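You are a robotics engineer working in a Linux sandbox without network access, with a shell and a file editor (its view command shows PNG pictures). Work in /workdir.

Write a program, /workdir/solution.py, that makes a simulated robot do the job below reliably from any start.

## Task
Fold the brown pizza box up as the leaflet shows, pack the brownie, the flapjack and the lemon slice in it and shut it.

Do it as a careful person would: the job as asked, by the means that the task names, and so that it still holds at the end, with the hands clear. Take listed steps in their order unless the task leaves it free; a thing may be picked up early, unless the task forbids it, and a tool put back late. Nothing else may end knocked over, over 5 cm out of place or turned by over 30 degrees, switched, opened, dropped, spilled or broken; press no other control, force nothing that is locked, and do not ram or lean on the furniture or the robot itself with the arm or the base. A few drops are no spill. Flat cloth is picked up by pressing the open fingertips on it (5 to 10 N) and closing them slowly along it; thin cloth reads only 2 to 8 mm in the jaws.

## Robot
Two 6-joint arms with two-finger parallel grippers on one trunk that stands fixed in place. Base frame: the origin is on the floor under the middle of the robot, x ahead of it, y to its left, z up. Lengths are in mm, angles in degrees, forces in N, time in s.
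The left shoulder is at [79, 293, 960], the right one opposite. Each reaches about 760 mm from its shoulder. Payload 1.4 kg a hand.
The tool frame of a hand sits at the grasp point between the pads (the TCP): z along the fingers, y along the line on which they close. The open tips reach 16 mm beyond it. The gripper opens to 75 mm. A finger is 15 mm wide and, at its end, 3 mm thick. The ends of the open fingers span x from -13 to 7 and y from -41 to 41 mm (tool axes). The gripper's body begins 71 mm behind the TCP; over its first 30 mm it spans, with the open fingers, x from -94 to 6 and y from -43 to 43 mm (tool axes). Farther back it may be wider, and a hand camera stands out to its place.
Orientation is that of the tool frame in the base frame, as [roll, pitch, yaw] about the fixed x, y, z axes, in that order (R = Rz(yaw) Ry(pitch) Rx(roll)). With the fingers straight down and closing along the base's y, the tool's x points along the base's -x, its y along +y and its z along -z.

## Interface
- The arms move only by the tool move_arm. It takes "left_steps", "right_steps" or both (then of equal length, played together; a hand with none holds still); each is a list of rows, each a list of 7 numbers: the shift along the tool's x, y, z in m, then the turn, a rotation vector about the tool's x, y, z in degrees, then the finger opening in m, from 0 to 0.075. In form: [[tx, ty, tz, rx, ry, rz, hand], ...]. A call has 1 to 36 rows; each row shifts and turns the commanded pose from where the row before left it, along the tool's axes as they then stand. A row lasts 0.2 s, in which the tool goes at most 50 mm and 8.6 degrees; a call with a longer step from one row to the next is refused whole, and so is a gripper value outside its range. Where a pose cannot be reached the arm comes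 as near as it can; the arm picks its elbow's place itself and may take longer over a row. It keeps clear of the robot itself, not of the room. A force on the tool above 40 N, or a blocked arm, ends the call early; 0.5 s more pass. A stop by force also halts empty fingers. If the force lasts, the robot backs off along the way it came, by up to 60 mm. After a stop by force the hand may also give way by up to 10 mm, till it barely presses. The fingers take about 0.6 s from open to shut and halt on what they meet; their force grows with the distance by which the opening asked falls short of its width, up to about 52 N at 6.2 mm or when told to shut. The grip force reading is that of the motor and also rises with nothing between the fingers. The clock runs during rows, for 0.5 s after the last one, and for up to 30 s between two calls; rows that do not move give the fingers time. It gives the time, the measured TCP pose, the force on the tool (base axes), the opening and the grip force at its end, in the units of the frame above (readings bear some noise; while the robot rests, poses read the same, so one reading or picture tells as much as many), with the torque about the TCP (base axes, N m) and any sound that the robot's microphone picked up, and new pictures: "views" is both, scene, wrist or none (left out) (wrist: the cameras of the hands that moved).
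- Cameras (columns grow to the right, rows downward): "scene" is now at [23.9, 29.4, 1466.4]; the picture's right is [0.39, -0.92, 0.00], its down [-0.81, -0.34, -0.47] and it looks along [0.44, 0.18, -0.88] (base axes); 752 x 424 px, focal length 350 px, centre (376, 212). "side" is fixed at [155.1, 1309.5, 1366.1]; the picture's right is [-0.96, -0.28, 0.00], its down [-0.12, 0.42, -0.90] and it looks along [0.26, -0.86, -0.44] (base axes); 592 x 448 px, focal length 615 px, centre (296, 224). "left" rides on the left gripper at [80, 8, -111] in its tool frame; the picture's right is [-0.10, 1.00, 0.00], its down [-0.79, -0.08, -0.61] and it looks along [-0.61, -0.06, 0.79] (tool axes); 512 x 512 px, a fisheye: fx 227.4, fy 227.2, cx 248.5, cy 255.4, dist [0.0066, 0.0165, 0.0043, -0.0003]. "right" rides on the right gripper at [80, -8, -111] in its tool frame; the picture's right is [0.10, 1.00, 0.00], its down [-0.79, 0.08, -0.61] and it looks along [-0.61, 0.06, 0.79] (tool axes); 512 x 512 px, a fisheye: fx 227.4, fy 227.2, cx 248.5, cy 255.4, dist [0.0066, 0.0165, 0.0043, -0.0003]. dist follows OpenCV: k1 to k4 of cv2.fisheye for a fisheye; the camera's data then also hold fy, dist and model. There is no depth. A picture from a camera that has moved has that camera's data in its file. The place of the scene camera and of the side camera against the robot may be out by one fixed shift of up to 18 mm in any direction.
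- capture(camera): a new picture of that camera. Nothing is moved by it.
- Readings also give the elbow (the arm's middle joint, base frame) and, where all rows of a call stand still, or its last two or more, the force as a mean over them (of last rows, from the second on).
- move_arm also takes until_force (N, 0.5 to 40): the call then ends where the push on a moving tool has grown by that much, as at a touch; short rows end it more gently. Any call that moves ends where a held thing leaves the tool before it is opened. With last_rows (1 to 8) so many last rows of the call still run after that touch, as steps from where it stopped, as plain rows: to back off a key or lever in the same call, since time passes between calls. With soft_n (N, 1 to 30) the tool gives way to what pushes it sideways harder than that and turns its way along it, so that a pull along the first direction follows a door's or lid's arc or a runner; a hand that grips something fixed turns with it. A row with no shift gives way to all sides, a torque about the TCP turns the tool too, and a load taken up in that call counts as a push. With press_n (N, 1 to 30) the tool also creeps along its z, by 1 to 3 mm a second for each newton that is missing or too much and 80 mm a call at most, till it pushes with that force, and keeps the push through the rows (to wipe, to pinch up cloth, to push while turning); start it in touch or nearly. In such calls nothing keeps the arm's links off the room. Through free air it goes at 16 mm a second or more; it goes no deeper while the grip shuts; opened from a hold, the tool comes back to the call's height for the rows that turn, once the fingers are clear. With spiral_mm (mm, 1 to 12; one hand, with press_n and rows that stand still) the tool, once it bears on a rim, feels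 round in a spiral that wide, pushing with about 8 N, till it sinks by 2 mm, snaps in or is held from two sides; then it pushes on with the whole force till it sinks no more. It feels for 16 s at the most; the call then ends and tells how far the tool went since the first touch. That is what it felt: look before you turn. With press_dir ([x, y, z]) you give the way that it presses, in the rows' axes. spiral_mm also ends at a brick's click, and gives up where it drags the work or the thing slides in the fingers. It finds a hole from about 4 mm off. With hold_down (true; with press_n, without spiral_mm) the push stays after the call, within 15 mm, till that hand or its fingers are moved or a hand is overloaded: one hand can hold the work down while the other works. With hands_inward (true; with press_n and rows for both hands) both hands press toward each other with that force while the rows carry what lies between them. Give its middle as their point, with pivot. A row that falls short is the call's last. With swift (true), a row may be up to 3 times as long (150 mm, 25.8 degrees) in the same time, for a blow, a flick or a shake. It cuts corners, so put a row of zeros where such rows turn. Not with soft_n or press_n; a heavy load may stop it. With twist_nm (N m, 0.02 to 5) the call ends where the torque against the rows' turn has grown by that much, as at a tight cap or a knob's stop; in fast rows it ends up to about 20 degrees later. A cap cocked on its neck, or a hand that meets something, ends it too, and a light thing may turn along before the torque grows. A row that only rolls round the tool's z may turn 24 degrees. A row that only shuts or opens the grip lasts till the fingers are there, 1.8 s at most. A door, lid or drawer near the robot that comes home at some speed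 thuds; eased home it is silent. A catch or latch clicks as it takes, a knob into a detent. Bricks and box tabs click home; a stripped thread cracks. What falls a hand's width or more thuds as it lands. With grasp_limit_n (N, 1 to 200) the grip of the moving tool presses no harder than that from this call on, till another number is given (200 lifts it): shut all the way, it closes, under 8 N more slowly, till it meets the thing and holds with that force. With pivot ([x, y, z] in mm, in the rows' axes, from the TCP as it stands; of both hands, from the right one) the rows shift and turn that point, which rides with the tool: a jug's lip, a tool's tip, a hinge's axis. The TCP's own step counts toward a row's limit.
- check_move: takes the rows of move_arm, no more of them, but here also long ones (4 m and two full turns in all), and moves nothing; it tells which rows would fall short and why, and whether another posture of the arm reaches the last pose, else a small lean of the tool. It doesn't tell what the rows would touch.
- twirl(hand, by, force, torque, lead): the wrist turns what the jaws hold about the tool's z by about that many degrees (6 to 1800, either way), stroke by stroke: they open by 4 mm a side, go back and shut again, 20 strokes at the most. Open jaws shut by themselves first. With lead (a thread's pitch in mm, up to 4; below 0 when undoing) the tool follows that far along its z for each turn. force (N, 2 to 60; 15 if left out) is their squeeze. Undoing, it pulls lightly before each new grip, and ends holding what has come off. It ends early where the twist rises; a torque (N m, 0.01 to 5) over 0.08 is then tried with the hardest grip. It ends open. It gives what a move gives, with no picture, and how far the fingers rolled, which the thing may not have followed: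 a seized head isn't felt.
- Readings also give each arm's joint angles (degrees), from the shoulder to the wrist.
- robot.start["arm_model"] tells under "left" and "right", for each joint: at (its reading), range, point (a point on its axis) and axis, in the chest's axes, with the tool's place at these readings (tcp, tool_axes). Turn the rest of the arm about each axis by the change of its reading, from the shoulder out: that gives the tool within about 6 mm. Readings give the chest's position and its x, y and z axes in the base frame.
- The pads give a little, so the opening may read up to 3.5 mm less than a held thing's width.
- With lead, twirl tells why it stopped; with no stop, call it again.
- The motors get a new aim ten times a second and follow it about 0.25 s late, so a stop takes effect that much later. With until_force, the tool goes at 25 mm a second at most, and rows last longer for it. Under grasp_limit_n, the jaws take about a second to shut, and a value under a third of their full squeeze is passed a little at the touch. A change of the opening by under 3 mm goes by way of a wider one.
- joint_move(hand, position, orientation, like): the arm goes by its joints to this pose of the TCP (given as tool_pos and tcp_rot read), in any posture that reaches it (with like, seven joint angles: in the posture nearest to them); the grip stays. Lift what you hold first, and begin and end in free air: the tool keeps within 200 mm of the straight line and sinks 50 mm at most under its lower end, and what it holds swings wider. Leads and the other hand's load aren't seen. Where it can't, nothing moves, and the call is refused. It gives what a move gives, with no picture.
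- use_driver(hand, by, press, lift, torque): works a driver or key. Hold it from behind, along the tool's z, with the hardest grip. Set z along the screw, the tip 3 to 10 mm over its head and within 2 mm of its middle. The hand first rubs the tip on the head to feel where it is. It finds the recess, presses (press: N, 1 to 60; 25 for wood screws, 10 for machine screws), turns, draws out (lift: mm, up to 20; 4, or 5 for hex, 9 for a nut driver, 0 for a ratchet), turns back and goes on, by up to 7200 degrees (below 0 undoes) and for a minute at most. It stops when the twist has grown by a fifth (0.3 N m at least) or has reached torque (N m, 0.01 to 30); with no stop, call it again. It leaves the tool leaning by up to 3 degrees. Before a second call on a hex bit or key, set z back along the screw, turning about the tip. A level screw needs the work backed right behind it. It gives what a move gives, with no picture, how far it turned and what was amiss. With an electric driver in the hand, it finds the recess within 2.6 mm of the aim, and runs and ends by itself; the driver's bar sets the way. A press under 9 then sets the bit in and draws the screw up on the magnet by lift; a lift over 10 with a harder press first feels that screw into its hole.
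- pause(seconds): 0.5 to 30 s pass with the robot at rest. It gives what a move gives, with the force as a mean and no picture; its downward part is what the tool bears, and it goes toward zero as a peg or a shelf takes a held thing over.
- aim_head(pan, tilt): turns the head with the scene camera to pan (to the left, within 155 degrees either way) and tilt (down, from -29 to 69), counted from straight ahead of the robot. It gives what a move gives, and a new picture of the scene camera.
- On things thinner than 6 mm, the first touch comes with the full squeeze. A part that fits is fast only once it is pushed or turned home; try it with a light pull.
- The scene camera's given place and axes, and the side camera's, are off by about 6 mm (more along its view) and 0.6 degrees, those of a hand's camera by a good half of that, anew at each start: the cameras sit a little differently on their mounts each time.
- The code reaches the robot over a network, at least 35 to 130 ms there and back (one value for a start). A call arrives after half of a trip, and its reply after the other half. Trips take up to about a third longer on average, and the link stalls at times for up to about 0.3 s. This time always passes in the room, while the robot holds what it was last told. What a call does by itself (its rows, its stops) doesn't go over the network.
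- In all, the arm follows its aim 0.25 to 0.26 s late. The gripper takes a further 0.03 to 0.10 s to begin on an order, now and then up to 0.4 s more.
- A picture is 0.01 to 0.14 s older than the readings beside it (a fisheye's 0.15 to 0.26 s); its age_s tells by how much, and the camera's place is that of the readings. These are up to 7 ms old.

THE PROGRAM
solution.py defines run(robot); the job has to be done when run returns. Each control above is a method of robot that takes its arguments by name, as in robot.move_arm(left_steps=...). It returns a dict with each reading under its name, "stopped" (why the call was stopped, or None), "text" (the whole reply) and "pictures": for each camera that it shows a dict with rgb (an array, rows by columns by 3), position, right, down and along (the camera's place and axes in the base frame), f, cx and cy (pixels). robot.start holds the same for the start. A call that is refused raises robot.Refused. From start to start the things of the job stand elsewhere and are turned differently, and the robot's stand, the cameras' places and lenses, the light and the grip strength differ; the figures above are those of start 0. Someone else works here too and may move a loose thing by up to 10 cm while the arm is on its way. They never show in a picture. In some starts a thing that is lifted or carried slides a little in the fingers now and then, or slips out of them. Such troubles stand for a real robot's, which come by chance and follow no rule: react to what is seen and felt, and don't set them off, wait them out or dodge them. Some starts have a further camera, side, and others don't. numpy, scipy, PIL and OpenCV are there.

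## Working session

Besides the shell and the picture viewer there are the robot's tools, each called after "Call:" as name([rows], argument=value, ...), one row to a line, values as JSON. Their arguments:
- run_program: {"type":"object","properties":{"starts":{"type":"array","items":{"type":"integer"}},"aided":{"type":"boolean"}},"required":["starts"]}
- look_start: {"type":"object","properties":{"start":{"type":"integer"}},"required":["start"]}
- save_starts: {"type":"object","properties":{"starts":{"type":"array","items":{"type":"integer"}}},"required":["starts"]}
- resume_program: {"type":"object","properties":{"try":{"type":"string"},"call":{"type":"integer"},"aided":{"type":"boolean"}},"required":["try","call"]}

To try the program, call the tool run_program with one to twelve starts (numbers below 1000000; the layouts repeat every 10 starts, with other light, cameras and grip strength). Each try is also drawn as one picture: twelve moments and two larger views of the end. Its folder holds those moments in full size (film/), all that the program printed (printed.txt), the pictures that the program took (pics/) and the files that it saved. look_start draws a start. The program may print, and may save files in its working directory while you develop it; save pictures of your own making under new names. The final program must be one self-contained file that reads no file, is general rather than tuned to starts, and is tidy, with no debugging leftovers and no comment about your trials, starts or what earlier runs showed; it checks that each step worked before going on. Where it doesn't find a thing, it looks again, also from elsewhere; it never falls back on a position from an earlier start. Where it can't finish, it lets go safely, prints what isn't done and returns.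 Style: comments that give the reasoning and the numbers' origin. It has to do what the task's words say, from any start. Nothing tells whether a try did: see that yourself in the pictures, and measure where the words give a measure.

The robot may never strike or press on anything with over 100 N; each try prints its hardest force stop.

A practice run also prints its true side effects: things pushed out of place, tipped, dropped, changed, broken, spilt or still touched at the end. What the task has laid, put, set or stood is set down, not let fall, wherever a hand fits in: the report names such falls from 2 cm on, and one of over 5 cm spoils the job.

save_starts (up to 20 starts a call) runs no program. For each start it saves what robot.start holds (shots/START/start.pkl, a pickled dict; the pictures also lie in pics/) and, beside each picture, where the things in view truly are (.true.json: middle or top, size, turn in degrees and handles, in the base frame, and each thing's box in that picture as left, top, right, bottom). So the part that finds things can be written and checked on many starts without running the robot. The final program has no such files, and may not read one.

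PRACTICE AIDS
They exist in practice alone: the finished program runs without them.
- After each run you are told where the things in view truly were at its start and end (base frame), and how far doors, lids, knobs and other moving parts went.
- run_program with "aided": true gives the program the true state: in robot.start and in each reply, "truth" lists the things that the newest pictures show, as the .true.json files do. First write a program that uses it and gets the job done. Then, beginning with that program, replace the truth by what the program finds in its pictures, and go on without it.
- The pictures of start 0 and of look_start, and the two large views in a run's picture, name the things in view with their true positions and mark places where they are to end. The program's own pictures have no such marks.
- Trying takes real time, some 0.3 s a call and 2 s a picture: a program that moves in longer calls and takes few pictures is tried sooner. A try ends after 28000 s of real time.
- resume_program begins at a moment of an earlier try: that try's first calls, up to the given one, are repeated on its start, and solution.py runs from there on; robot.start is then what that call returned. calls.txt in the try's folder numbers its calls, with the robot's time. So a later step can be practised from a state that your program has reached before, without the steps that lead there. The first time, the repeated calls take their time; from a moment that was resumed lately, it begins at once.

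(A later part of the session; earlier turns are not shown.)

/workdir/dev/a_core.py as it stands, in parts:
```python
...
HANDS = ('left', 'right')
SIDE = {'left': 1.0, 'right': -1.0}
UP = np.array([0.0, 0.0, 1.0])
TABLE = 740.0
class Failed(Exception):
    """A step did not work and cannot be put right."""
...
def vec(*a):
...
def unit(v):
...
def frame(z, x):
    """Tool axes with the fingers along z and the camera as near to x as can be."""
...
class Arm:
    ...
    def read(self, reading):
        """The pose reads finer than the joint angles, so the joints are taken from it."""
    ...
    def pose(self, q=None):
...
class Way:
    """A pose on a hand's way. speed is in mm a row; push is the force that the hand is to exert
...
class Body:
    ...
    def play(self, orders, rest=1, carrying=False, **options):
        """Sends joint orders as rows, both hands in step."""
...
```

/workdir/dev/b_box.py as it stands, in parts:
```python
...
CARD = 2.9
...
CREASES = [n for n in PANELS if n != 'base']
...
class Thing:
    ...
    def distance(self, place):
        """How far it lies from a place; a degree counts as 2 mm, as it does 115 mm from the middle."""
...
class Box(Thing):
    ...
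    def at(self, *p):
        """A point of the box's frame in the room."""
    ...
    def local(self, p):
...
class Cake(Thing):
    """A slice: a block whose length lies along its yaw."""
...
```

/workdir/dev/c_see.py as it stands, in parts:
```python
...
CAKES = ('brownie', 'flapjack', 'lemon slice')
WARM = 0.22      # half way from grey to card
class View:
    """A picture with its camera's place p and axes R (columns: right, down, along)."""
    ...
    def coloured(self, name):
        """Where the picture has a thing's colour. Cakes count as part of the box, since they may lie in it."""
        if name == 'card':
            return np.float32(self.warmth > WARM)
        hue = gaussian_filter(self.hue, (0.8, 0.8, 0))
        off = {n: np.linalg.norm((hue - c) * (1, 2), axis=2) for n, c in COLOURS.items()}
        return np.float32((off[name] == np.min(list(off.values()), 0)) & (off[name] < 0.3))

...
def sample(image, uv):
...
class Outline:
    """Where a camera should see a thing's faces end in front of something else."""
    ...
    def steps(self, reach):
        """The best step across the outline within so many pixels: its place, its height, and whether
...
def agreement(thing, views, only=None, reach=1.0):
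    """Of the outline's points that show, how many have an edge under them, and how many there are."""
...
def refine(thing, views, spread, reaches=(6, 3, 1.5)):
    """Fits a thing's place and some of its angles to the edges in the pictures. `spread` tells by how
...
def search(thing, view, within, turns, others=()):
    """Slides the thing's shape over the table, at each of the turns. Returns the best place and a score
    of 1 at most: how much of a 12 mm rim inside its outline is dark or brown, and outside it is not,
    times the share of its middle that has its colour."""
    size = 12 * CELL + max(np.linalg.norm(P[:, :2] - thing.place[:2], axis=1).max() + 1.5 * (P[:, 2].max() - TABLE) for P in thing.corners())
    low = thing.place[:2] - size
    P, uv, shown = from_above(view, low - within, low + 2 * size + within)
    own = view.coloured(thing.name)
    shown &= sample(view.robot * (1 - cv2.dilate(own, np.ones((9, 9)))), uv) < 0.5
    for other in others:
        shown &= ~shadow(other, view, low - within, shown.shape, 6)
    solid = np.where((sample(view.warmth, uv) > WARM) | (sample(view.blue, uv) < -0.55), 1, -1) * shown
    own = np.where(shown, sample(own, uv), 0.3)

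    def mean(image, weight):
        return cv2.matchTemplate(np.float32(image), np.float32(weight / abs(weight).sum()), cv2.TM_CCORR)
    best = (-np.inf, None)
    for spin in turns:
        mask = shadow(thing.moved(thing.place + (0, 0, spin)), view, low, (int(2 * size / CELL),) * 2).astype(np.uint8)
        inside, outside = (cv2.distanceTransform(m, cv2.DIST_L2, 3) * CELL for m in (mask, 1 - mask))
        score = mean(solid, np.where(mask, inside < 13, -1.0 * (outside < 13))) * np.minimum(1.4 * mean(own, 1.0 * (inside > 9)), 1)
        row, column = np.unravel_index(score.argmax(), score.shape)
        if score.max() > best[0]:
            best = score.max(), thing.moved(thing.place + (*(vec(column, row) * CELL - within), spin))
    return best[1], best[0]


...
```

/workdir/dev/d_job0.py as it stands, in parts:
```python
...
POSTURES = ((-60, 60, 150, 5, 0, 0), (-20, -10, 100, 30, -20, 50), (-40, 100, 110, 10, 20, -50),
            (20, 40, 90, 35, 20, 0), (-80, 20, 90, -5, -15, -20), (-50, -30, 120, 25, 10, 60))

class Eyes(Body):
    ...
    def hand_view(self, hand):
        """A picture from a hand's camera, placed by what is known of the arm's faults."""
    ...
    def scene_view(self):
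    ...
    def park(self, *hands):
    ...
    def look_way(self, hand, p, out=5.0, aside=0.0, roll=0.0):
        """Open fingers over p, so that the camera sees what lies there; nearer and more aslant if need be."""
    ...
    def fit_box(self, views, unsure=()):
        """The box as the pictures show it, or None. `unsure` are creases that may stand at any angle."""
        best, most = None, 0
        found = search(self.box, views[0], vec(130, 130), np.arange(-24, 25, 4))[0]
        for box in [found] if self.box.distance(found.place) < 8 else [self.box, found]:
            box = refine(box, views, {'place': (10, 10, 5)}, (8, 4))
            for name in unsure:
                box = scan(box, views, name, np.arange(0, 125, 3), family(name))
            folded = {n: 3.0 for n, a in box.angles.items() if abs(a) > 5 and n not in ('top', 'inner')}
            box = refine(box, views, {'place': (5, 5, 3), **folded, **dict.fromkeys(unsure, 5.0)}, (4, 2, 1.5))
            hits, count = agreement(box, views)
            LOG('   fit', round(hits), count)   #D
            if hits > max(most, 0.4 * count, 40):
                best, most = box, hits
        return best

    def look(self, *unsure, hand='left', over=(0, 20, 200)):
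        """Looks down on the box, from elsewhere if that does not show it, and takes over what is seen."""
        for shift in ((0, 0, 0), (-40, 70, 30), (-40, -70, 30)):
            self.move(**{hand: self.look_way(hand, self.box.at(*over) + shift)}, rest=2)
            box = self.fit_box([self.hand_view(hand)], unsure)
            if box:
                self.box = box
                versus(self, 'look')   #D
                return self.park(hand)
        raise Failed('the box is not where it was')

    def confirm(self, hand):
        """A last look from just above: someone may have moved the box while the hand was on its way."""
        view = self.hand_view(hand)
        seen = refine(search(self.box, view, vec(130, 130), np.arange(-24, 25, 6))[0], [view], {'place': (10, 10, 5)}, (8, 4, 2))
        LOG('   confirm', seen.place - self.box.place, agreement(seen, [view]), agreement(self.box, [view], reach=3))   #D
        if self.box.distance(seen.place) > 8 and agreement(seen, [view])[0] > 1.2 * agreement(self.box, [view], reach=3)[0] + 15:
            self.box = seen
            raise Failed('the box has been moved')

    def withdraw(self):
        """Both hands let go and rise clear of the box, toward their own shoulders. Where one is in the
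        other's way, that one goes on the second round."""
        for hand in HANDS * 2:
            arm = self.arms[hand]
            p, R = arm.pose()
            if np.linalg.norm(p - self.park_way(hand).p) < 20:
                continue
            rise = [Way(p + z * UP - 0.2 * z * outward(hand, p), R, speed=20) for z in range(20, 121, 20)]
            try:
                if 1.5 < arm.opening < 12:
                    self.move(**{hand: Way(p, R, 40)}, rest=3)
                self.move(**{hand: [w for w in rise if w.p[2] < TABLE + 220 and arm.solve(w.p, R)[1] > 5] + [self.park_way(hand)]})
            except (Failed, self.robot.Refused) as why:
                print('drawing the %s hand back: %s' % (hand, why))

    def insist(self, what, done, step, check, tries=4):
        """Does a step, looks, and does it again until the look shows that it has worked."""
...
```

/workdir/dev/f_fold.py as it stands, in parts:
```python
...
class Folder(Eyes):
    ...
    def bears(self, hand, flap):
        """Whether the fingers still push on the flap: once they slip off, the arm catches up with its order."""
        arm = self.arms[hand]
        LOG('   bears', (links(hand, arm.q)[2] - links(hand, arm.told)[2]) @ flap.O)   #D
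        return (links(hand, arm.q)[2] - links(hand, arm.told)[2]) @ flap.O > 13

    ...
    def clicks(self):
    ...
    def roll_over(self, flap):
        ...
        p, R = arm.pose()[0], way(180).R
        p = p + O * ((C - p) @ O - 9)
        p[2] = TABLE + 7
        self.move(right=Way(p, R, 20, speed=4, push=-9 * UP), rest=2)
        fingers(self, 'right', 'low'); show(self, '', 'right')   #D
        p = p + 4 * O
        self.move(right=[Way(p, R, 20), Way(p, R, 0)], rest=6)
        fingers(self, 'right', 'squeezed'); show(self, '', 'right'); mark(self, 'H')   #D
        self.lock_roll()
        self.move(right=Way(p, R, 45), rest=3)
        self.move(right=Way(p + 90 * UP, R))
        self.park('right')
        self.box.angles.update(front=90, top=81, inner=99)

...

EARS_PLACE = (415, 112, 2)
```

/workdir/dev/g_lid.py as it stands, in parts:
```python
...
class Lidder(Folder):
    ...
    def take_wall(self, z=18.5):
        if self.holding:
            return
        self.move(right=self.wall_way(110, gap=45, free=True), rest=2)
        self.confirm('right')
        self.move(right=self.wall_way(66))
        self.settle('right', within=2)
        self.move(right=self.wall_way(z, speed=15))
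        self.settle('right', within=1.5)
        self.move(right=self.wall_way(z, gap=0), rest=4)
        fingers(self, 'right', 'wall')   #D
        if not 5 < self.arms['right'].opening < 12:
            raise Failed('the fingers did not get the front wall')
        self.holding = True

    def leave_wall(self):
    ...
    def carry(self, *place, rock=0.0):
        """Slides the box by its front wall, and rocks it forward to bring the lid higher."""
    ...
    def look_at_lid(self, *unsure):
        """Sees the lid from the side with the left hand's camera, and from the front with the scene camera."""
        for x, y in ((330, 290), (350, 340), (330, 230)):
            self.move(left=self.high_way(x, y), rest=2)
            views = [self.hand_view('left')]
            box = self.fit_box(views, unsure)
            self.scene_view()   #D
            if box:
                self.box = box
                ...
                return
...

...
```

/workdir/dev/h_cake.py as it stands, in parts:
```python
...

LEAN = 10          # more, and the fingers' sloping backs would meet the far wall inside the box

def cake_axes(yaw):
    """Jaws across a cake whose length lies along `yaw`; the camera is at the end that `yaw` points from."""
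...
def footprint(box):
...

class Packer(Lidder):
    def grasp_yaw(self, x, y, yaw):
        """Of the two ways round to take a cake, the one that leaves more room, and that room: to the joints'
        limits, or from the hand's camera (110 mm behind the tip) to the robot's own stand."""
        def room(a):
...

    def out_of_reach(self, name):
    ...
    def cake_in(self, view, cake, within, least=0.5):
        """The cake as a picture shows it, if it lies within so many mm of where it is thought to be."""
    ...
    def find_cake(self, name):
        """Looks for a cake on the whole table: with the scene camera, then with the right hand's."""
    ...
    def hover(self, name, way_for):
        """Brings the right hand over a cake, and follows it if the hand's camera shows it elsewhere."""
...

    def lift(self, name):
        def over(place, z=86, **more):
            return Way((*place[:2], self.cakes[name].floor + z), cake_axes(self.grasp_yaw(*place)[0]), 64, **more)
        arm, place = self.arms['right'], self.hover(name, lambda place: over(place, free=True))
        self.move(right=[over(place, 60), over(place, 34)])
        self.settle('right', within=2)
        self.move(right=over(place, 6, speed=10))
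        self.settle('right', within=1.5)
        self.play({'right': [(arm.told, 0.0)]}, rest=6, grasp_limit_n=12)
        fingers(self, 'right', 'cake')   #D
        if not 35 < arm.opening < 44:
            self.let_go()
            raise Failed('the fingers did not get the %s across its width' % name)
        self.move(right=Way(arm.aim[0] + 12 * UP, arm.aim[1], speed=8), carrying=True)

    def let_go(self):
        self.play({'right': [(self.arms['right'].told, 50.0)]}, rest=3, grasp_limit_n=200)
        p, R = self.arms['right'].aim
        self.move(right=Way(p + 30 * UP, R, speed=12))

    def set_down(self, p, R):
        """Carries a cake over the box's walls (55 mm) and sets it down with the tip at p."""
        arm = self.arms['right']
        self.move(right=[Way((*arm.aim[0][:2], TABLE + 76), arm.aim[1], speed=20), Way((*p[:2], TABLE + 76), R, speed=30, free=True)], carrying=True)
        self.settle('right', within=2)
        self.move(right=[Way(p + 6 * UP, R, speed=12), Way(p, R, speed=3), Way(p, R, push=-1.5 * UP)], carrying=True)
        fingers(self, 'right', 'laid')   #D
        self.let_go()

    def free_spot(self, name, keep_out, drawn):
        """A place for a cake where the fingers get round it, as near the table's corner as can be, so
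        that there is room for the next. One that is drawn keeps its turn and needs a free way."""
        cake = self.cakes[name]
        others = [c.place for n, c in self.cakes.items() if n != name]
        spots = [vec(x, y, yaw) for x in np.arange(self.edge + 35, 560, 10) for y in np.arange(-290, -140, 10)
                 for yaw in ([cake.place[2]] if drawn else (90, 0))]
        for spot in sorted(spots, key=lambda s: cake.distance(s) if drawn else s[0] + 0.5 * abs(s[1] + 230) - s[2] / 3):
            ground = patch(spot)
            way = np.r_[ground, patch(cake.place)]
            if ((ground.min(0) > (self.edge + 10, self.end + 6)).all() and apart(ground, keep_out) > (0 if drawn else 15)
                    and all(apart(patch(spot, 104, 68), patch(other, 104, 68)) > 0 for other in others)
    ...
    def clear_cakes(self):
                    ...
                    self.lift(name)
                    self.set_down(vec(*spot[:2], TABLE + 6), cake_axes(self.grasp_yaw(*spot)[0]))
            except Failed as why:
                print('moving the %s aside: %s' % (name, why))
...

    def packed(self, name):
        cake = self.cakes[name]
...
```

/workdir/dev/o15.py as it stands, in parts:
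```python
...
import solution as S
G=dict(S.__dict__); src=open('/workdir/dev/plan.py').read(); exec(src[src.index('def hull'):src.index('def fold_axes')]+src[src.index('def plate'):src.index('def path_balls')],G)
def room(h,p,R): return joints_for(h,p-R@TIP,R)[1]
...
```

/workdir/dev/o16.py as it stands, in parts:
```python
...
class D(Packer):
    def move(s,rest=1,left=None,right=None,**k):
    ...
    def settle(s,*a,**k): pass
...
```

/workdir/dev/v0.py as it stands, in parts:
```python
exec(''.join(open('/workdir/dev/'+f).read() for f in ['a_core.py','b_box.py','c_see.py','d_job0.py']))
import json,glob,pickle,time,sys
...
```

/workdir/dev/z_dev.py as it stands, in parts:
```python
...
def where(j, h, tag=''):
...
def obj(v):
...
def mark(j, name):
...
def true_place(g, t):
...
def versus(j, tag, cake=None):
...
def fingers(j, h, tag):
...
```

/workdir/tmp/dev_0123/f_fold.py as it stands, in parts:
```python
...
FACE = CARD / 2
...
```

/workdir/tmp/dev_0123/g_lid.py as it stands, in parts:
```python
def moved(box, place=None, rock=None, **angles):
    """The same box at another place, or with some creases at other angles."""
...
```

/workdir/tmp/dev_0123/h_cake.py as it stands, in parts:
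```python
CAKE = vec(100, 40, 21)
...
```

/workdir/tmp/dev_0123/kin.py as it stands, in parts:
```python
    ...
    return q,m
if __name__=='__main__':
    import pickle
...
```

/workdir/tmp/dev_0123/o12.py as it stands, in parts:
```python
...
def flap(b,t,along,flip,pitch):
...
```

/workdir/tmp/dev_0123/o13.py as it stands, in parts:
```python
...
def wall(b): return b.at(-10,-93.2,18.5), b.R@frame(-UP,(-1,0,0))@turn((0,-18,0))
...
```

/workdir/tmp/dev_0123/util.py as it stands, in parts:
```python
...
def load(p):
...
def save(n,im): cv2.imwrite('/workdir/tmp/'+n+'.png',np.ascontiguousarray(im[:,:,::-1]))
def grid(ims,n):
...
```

```bash
cd /workdir/dev; cat > vv.py <<'E'
# vv.py RUN n n n ... : draws kept views with the model of that moment
exec(''.join(open('/workdir/dev/'+f).read() for f in ['a_core.py','b_box.py','c_see.py','d_job0.py','z_dev.py']))
import glob,sys
from util import save,grid
LOG=print
def kept(run,n):
    d=sorted(glob.glob(f'/workdir/runs/{run}*'))[-1]
    cam,p,R,pic,box,cakes,truth,g=pickle.load(open(f'{d}/view_{int(n):03d}.pkl','rb'))
    pic['rgb']=cv2.imdecode(pic['rgb'],1); v=View(pic); v.p,v.R=p,R
    return v,obj(box),obj(cakes),truth,g
def draw(view,things,k=1,crop=None):
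    im=(255*(view.rgb/np.percentile(view.rgb,99)).clip(0,1)**.8).astype(np.uint8)
    im=cv2.resize(im,None,fx=k,fy=k,interpolation=cv2.INTER_CUBIC)
    for t in things:
        L=Outline(t,view); f,h,s=L.steps(1.5)
        for uv,hh,ss in zip(L.uv,h,s): cv2.circle(im,tuple(((uv+.5)*k-.5).round().astype(int).tolist()),0 if k<2 else 1,(0,255,0) if hh>.1 else (255,0,0) if ss else (0,0,255),-1)
    if 'dist' in view.lens: im=im[::-1,::-1]
    else: im=im[:,120:632]; im=np.pad(im,((0,88),(0,0),(0,0))) if k==1 else im
    return np.ascontiguousarray(im if crop is None else im[crop[1]*k:crop[3]*k,crop[0]*k:crop[2]*k])
if __name__=='__main__' and sys.argv[0]=='vv.py':
    ims=[]
    for n in sys.argv[2:]:
        v,b,c,t,g=kept(sys.argv[1],n); im=draw(v,[b]); cv2.putText(im,n,(3,14),0,.5,(255,255,0),1); ims.append(im)
    save('a',grid(ims,min(3,len(ims))))
E
python3 vv.py 069 374 386 412 437 464 486 2>&1 | tail -3; ls ../runs/069_start5/view_46*; sed -n '374,383p;402,407p' ../runs/069_start5/calls.txt | cut -c1-150
```

```text
    cam,p,R,pic,box,cakes,truth,g=pickle.load(open(f'{d}/view_{int(n):03d}.pkl','rb'))
                                              ~~~~^^^^^^^^^^^^^^^^^^^^^^^^^^^^^^^^^^^
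FileNotFoundError: [Errno 2] No such file or directory: '/workdir/runs/069_start5/view_464.pkl'
../runs/069_start5/view_463.pkl
374 827.8 s capture
375 829.1 s move_arm
376 829.8 s move_arm
377 831.3 s move_arm
378 832.0 s move_arm
379 832.8 s move_arm
380 833.7 s move_arm
381 840.5 s move_arm
382 841.9 s move_arm
383 843.2 s move_arm
402 877.2 s move_arm
403 878.4 s move_arm
404 880.7 s move_arm
405 881.5 s move_arm
406 884.1 s move_arm
407 885.6 s move_arm
```

```bash
cd /workdir/dev; python3 vv.py 069 374 386 412 437 463 486 2>&1 | tail -3; sed -n '357,364p;426,433p' ../runs/069_start5/calls.txt | tr '\n' ';'
```

```text
357 798.0 s move_arm;358 798.9 s move_arm;359 802.7 s move_arm;360 803.8 s move_arm;361 806.7 s move_arm;362 807.6 s move_arm;363 810.2 s move_arm;364 811.7 s move_arm;426 913.4 s move_arm;427 914.6 s move_arm;428 917.9 s move_arm;429 918.8 s move_arm;430 919.6 s move_arm;431 920.3 s move_arm;432 922.9 s move_arm;433 924.5 s move_arm;
```

View /workdir/tmp/a.png

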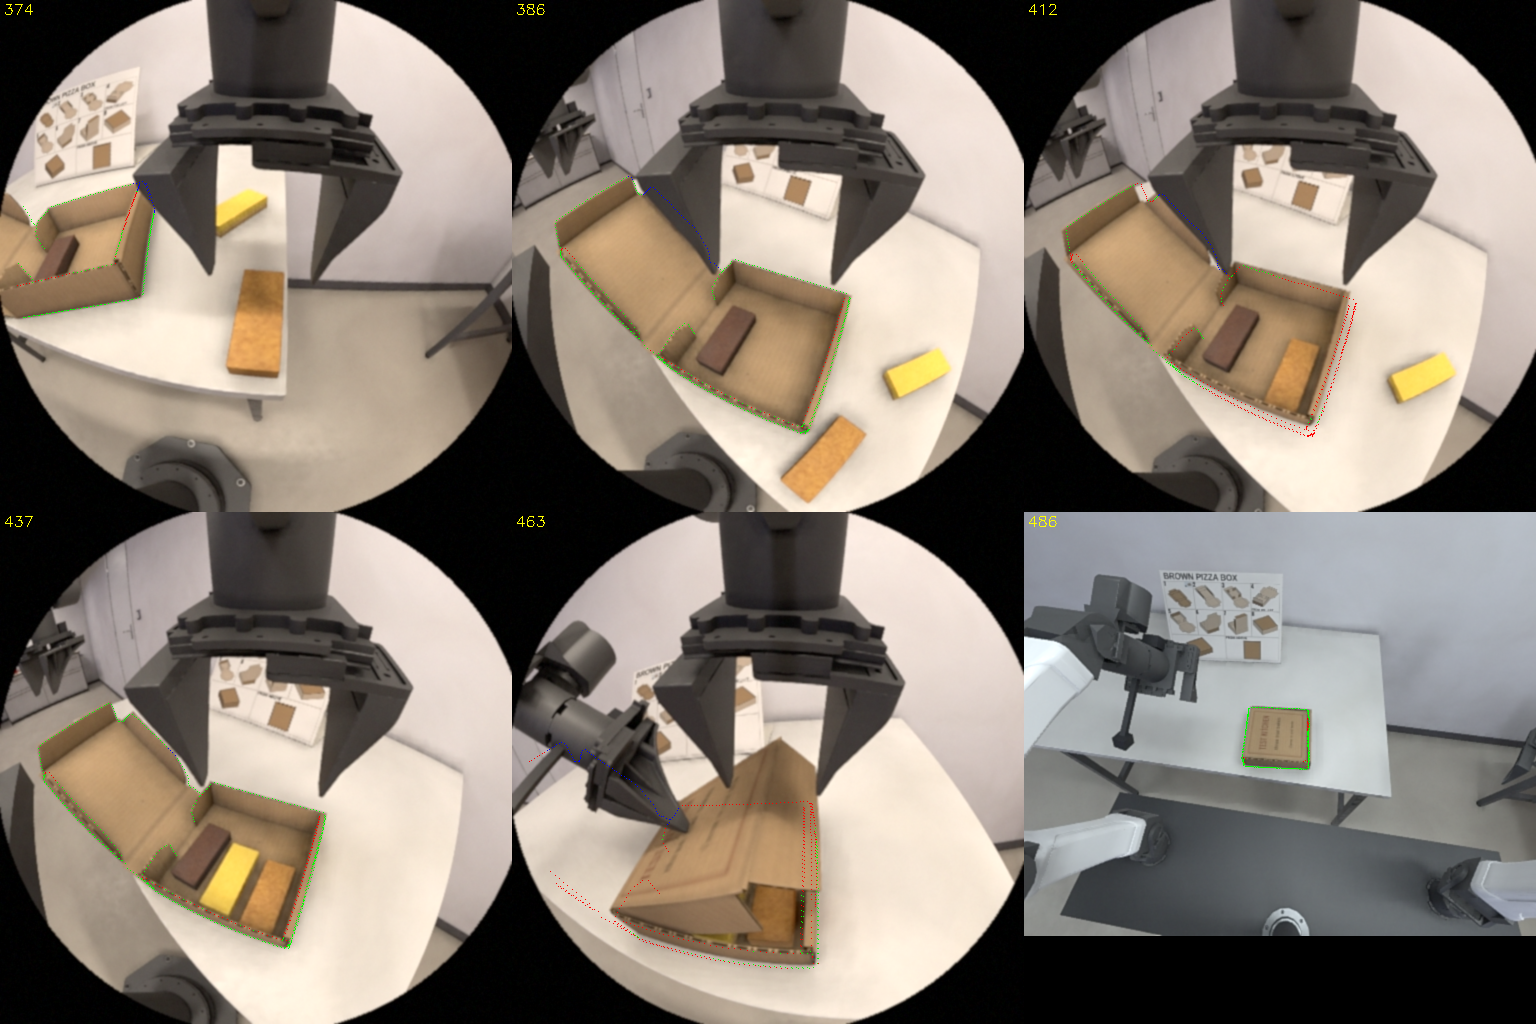

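```bash
cd /workdir/dev; python3 - <<'E'
s=open('c_see.py').read()
s=s.replace('''        """Where the picture has a thing's colour. Cakes count as part of the box, since they may lie in it."""
        if name == 'card':
            return np.float32(self.warmth > WARM)
        hue''','''        """Where the picture has a thing's colour."""
        hue''')
s=s.replace('''    own = view.coloured(thing.name)
''','''    solid = np.float32((view.warmth > WARM) | (view.blue < -0.55))
    if thing.name == 'card':      # cakes count as part of the box, since they may lie in it
        own = np.float32(view.warmth > WARM)
    else:                         # and card counts as ground for a cake
        own = view.coloured(thing.name)
        solid *= 1 - cv2.morphologyEx(view.coloured('card'), cv2.MORPH_OPEN, np.ones((5, 5)))
''')
s=s.replace("    solid = np.where((sample(view.warmth, uv) > WARM) | (sample(view.blue, uv) < -0.55), 1, -1) * shown\n    own = np.where(shown, sample(own, uv), 0.3)\n","    solid, own = (2 * sample(solid, uv) - 1) * shown, np.where(shown, sample(own, uv), 0.3)\n")
open('c_see.py','w').write(s)

s=open('d_job0.py').read()
s=s.replace("(-50, -30, 120, 25, 10, 60))","(-50, -30, 120, 25, 10, 60), (0, 0, 200, 5, 0, 0))")
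s=s.replace('''            folded = {n: 3.0 for n, a in box.angles.items() if abs(a) > 5 and n not in ('top', 'inner')}
            box = refine(box, views, {'place': (5, 5, 3), **folded, **dict.fromkeys(unsure, 5.0)}, (4, 2, 1.5))
''','''            # The roll holds the sides and the ears; till then they may give, as the back and the lid do after it.
            loose = ('back', 'lid') if box.angles['front'] > 80 else [n for n in CREASES if abs(box.angles[n]) > 5]
            box = refine(box, views, {'place': (5, 5, 3), **dict.fromkeys(loose, 3.0), **dict.fromkeys(unsure, 5.0)}, (4, 2, 1.5))
''')
a=s.index('    def confirm'); b=s.index('    def withdraw')
s=s[:a]+'''    def seen_in(self, view):
        """The box, with its creases as they are known, where a picture shows it; the old one if that fits better."""
        seen = refine(search(self.box, view, vec(130, 130), np.arange(-24, 25, 6))[0], [view], {'place': (10, 10, 5)}, (8, 4, 2))
        near = refine(self.box, [view], {'place': (6, 6, 3)}, (8, 4, 2))
        LOG('   confirm', seen.place - self.box.place, near.place - self.box.place, [round(agreement(b, [view])[0]) for b in (seen, near, self.box)])   #D
        return max((self.box, near, seen), key=lambda box: agreement(box, [view])[0])

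    def confirm(self, hand):
        """A last look from just above: someone may have moved the box while the hand was on its way.
        The two hands' cameras may disagree by 8 mm or so, which is no cause for alarm."""
        seen = self.seen_in(self.hand_view(hand))
        if self.box.distance(seen.place) > 15:
            self.box = seen
            raise Failed('the box has been moved')
        return seen

'''+s[b:]
s=s.replace('''    def look(self, *unsure, hand='left', over=(0, 20, 200)):
        """Looks down on the box, from elsewhere if that does not show it, and takes over what is seen."""
        for shift in ((0, 0, 0), (-40, 70, 30), (-40, -70, 30)):
            self.move(**{hand: self.look_way(hand, self.box.at(*over) + shift)}, rest=2)
            box = self.fit_box([self.hand_view(hand)], unsure)
            if box:
                self.box = box
                versus(self, 'look')   #D
                return self.park(hand)
''','''    def look(self, *unsure, hand='left'):
        """Looks down on the box, from elsewhere if that does not show it, and takes over what is seen."""
        for shift in ((0, 0, 0), (-50, 50 * SIDE[hand], 20), (-50, -50, 20)):
            self.move(**{hand: self.look_way(hand, self.box.at(0, 25 * SIDE[hand], 195) + shift)}, rest=2)
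            view = self.hand_view(hand)
            box = self.fit_box([view], unsure)
            if box:
                self.box = box
                versus(self, 'look')   #D
                self.park(hand)
                return view
''')
open('d_job0.py','w').write(s)

s=open('f_fold.py').read()
s=s.replace("@ flap.O > 13","@ flap.O > 8")
a=s.index("        self.lock_roll()\n"); b=s.index("EARS_PLACE = ")
s=s[:a]+'''        self.box.angles.update({'front': 90, 'top': 78, 'inner': 102}, **{n: 90 for n in CREASES if 'side' in n or 'ear' in n})
        self.lock_roll()

    def lock_roll(self):
        """Begins with the roll in the jaws, which tells exactly where it is. The shut fingers are then
        set across its top and bear down till both tabs have clicked into their slots."""
        p, R = self.arms['right'].pose()
        top, Y = vec(*p[:2], TABLE + 58), self.box.R[:, 1]
        across = frame(-UP, -Y)
        self.move(right=Way(p, R, 45), rest=3)
        self.move(right=[Way(top + 25 * UP, R), Way(top + 25 * UP + Y, across, 0), Way(top + 8 * UP + Y, across)])
        self.settle('right', within=1)
        self.move(right=[Way(top + Y, across, speed=3), Way(top + Y, across, push=-4 * UP)])
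        fingers(self, 'right', 'on top')   #D
        top = self.arms['right'].pose()[0]
        for force in (12, 19, 25):
            if self.clicks() < 2 or force == 12:
                self.move(right=Way(top, across, push=-force * UP), rest=6)
                self.hand_view('right'); fingers(self, 'right', force); LOG('      top', self.robot.truth.get('top', {}).get('now'), self.clicks())   #D
        self.move(right=[Way(top, across), Way(top + 60 * UP, across)])
        self.park('right')


'''+s[b:]
open('f_fold.py','w').write(s)

s=open('g_lid.py').read()
s=s.replace("        self.confirm('right')\n","        self.box = self.confirm('right')\n")
s=s.replace("            self.scene_view()   #D\n","")
s=s.replace('''            views = [self.hand_view('left')]
            box = self.fit_box(views, unsure)
''','''            box = self.fit_box([self.hand_view('left')], unsure)
''').replace('Sees the lid from the side with the left hand\'s camera, and from the front with the scene camera.','Sees the lid from the side, with the left hand\'s camera.')
open('g_lid.py','w').write(s)

s=open('h_cake.py').read()
s=s.replace("LEAN = 10 ","GRASP = 8          # the fingers' ends above a cake's underside: the arm may be 4 mm off\nLEAN = 10 ")
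a=s.index("    def lift(self"); b=s.index("    def free_spot")
s=s[:a]+'''    def lift(self, name):
        def over(place, z=86, **more):
            return Way((*place[:2], TABLE + z), cake_axes(self.grasp_yaw(*place)[0]), 64, **more)
        arm, place = self.arms['right'], self.hover(name, lambda place: over(place, free=True))
        self.move(right=[over(place, 60), over(place, 36)])
        self.settle('right', within=2)
        self.move(right=[over(place, GRASP + 6, speed=12), over(place, GRASP, speed=3)])
        self.settle('right', within=1.5)
        where(self, 'right', 'round')   #D
        self.play({'right': [(arm.told, 0.0)]}, rest=6, grasp_limit_n=12)
        fingers(self, 'right', 'cake')   #D
        self.taken = arm.aim
        if not 35 < arm.opening < 44:
            raise Failed('the fingers did not get the %s across its width' % name)
        self.move(right=[over(place, 20, speed=6), over(place, 88, speed=22)], rest=2, carrying=True)

    def bring_over(self, p, R):
        """Carries a cake at a height where it clears the box's walls (58 mm) by 2 cm."""
        self.move(right=Way((*p[:2], TABLE + 88), R, speed=30, free=True), rest=2, carrying=True)
        self.settle('right', within=2)

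    def set_down(self, p, R):
        self.move(right=[Way(p + 7 * UP, R, speed=12), Way(p, R, speed=3), Way(p, R, push=-1.2 * UP)], carrying=True)
        fingers(self, 'right', 'laid')   #D
        self.let_go()

    def let_go(self):
        arm = self.arms['right']
        self.play({'right': [(arm.told, max(50.0, arm.opening + 5))]}, rest=3, grasp_limit_n=200)
        self.taken = None
        self.move(right=Way(arm.aim[0] + 30 * UP, arm.aim[1], speed=12))

    def withdraw(self):
        """A cake that is still in the fingers goes back to where it was taken from."""
        arm = self.arms['right']
        if self.taken and 35 < arm.opening < 44:
            p, R = arm.pose()
            self.move(right=Way((*p[:2], TABLE + 88), R, speed=15))
            self.bring_over(*self.taken)
            self.set_down(*self.taken)
        elif self.taken:
            self.let_go()
        super().withdraw()

'''+s[b:]
s=s.replace("over(place, 20, speed=6), over(place, 88, speed=22)]","Way(arm.aim[0] + 12 * UP, arm.aim[1], speed=6), Way(arm.aim[0] + 80 * UP, arm.aim[1], speed=22)]")
s=s.replace("class Packer(Lidder):\n","class Packer(Lidder):\n    taken = None       # the pose in which the right hand took the cake that it holds\n\n")
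s=s.replace('''                    self.set_down(vec(*spot[:2], TABLE + 6), cake_axes(self.grasp_yaw(*spot)[0]))
''','''                    p, R = vec(*spot[:2], TABLE + GRASP), cake_axes(self.grasp_yaw(*spot)[0])
                    self.bring_over(p, R)
                    self.set_down(p, R)
''')
a=s.index("    def packed(self")
s=s[:a]+'''    def in_box(self, name):
        """A cake's place in the box's frame, or None if it lies outside."""
        x, y, _ = self.box.local(vec(*self.cakes[name].place[:2], TABLE))
        return (x, y) if max(abs(x), abs(y)) < 80 else None

    def lay(self, name, y):
        """Puts the held cake across the box. A last look tells whether it has slid along the fingers, or the box has moved."""
        for _ in range(3):
            box = self.box
            self.bring_over(box.at(-22, y, 0), cake_axes(box.place[2]))
            view, (p, R) = self.hand_view('right'), self.arms['right'].pose()
            self.box = self.seen_in(view)
            if self.box.distance(box.place) < 15:
                break
        along = np.arange(10, 100)
        own = sample(view.coloured(name), view.pixels(p - GRASP * UP + along[:, None] * unit(R[:, 0] * (1, 1, 0))))
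        slid = along[np.cumsum(2 * own - 1).argmax()] - CAKE[0] / 2
        LOG('   slid', slid)   #D
        if abs(slid) > 24:
            raise Failed('the %s is not held by its middle' % name)
        # Beyond x = -10 the fingers' sloping backs would meet the far wall.
        p, R = self.box.at(min(-20 + slid, -10), y, FACE + GRASP), cake_axes(self.box.place[2])
        self.move(right=Way(p + 62 * UP, R, speed=10), carrying=True)
        self.set_down(p, R)
        self.cakes[name] = self.cakes[name].moved((*(p - slid * self.box.R[:, 0])[:2], self.box.place[2]))

    def shove(self, name, slot):
        """The open fingers need room beside a cake, so the last way to the front or the back wall is a push."""
        (x, y), s, R = self.in_box(name), np.sign(slot), cake_axes(self.box.place[2])

        def way(y, z, **more):
            return Way(self.box.at(min(x, -12), y, FACE + z), R, **more)
        if self.arms['right'].aim[0][2] > TABLE + 60:
            self.move(right=way(y - 34 * s, 80, gap=0, free=True))
        self.move(right=[way(y - 34 * s, 38, gap=0), way(y - 34 * s, 9, speed=12), way(slot - 24 * s, 9, speed=5),
                         way(slot - 42 * s, 9), way(slot - 42 * s, 38)])

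    def look_for(self, name):
        """Looks into the box for a cake, then round the table."""
        inside = Cake(name, *self.box.place)
        inside.floor = TABLE + CARD
        view = self.look(hand='right')
        seen = self.cake_in(view, inside.moved(self.box.place), (66, 66), 0.25)
        if seen:
            self.cakes[name] = seen
            versus(self, 'inside', seen)   #D
        if not (seen and self.in_box(name)):
            self.find_cake(name)

    def pack(self):
        self.take_wall()
        self.carry(420, 15, 22)
        self.leave_wall()
        self.park(*HANDS)
        self.look(hand='right')
        for name in CAKES:
            self.find_cake(name)
        mark(self, 'M')   #D
        for slot in (58, -58, 0):
            name = min((n for n in CAKES if not self.in_box(n)),
                       key=lambda n: (self.out_of_reach(n), np.hypot(*(self.cakes[n].place[:2] - (430, -200)))))

            def done():
                return self.in_box(name) and self.in_box(name)[1] * slot >= 50 * abs(slot)

            def step():
                if not self.in_box(name):
                    if self.out_of_reach(name):
                        return self.draw(name, self.free_spot(name, footprint(self.box), True))
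                    middle = np.mean([(self.in_box(n) or (0, 0))[1] for n in CAKES if n != name])
                    self.lift(name)
                    self.lay(name, 36 * np.sign(slot) or middle)
                if slot:
                    self.shove(name, slot)
                self.move(right=Way(self.arms['right'].aim[0] + 50 * UP, self.arms['right'].aim[1]))
            self.insist('packing the ' + name, done, step, lambda: self.look_for(name), 6)
        mark(self, 'M1')   #D
'''
open('h_cake.py','w').write(s)
s=open('dry').read()
s=s.replace("E.hand_view=E.scene_view=E.confirm=lambda *a:None","""class V:
    def coloured(s,n): return None
    def pixels(s,P): return P
S.sample=lambda im,P: 1.*(np.arange(len(P))<41)
E.hand_view=E.scene_view=lambda *a:V()
E.seen_in=lambda s,v:s.box""")
s=s.replace("for fn in ('draw','lift','let_go'):","for fn in ('draw','lift','let_go','shove'):").replace("            if fn=='lift'","            if fn=='shove': cur['T'][a[0]][:2]=self.box.at(-20,a[1],0)[:2]\n            if fn=='lift'")
s=s.replace("if 'lift:' in here() or 'set_down' in here()","if any(k in here() for k in ('lift:','set_down','bring_over','lay:'))")
open('dry','w').write(s)
E
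../mkall; ./dry 2>&1 | tail -30; cat > v3.py <<'E'
exec(open('vv.py').read().split("if __name__")[0]); exec(open('h_cake.py').read().split('class Packer')[0])
for n in (369,371,412,414,437,374,386,388,22,24):
    try: v,b,c,t,g=kept('069',n)
    except Exception as e: print(n,e); continue
    o=[]
    for name in CAKES:
        k=Cake(name,*b.place); k.floor=743
        s,sc=search(k,v,vec(66,66),np.arange(-90,90,10)); s=refine(s,[v],{'place':(10,10,10)},(4,2,1.5))
        s2,sc2=search(Cake(name,530,30,0),v,vec(250,300),np.arange(-90,90,10))
        o.append('%.2f %s any %.2f'%(sc,(s.place-true_place(g,t[name])+(0,0,90))%(1e9,1e9,180)-(0,0,90) if 0 else np.r_[(s.place-true_place(g,t[name]))[:2]] if name in t else '',sc2))
    print(n,' | '.join(o))
E
python3 v3.py
```

```text
raising the back wall: the fingers did not get the front wall; trying again
!! raising the back wall the fingers did not get the front wall
raising the back wall: the fingers did not get the front wall; trying again
!! raising the back wall the fingers did not get the front wall
Traceback (most recent call last):
  File "/workdir/solution.py", line 1841, in run
    j.stage = k; stage(); j.stage = k + 1; mark(j, 'K%d' % (k + 1))
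                 ~~~~~^^
  File "/workdir/solution.py", line 1346, in raise_back
    self.insist('raising the back wall', lambda: self.slope() > 36, step, lambda: self.look_at_lid('back', 'lid'))
    ~~~~~~~~~~~^^^^^^^^^^^^^^^^^^^^^^^^^^^^^^^^^^^^^^^^^^^^^^^^^^^^^^^^^^^^^^^^^^^^^^^^^^^^^^^^^^^^^^^^^^^^^^^^^^^
  File "/workdir/solution.py", line 957, in insist
    raise Failed(what + ' did not work')
solution.Failed: raising the back wall did not work

9  b>325,-230
right run:1841 start:1832 6 L8 [392. 120. 891.] [ 55.  52.  47.  62. 110.  47.]
left run:1841 second:1834 6 L4 [415. 133. 981.] [25. 32. 59. 82. 90. -0.]
right run:1841 second:1834 3 L5 [371.  76. 981.] [50. 43. 42. 74. 90. -0.]
apart fold_ears:1184 push_ear:1153 32 L9 row 20
apart fold_ears:1184 push_ear:1156 39 L9 row 0
right roll_over:1227 lock_roll:1236 7 L5 [399.  19. 823.] [ 46.  59.  48.  71.  90. -27.]
right roll_over:1227 lock_roll:1238 11 L5 [399.  19. 801.] [ 47.  60.  52.  68.  90. -40.]
right roll_over:1227 lock_roll:1245 1 L5 [399.  19. 858.] [ 47.  59.  40.  81.  90. -40.]
right lock_roll:1246 park:811 4 L5 [416. -14. 870.] [ 42.  56.  44.  80.  90. -38.]
right start:1832 park:811 8 L6 [ 236. -486.  990.] [-41.   3.  95.  80.  91. -34.]
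plate bring:1023 slide:1015 32 L4 row 8
right roll_over:1227 lock_roll:1243 11 L5 [399.  19. 798.] [ 47.  60.  52.  68.  90. -40.]
right withdraw:1286 withdraw:940 9 L8 [ 457. -177.  951.] [11. 31. 67. 79. 90. 84.]
left start:1832 park:811 5 L9 [290. 117. 996.] [33. 12. 84. 83. 89. 36.]
369 0.80 [ 1.   -0.04] any 0.78 | 0.00 [ 38.57 287.04] any 0.11 | 0.00 [-34.09 179.87] any 0.61
371 0.81 [3.02 1.65] any 0.78 | 0.00 [ 40.04 288.46] any 0.12 | 0.00 [-129.85  241.04] any 0.61
412 0.80 [-0.3   0.34] any 0.76 | 0.72 [-1.54 -3.96] any 0.66 | 0.00 [-106.8   143.86] any 0.57
414 0.80 [2.53 1.83] any 0.74 | 0.68 [-1.21 -3.72] any 0.63 | 0.00 [-106.4   148.23] any 0.57
437 0.59 [3.29 9.56] any 0.65 | 0.61 [ 5.32 -0.68] any 0.59 | 0.67 [0.98 2.81] any 0.66
374 0.54 [32.22 21.48] any 0.43 | 0.00 [140.23 184.26] any 0.47 | 0.00 [-30.58 136.58] any 0.37
386 0.78 [ 2.83 -1.22] any 0.79 | 0.00 [ 89.48 228.89] any 0.67 | 0.00 [-129.82  238.29] any 0.57
388 0.60 [-4.89  0.53] any 0.58 | 0.00 [ 38.66 210.87] any 0.72 | 0.00 [-159.68  233.24] any 0.81
22 0.00 [ 54.25 449.18] any 0.75 | 0.00 [ 68.46 323.4 ] any 0.75 | 0.00 [-63.87 341.09] any 0.88
24 0.00 [ 87.25 494.18] any 0.74 | 0.00 [101.46 368.4 ] any 0.75 | 0.00 [-30.87 386.09] any 0.88
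```

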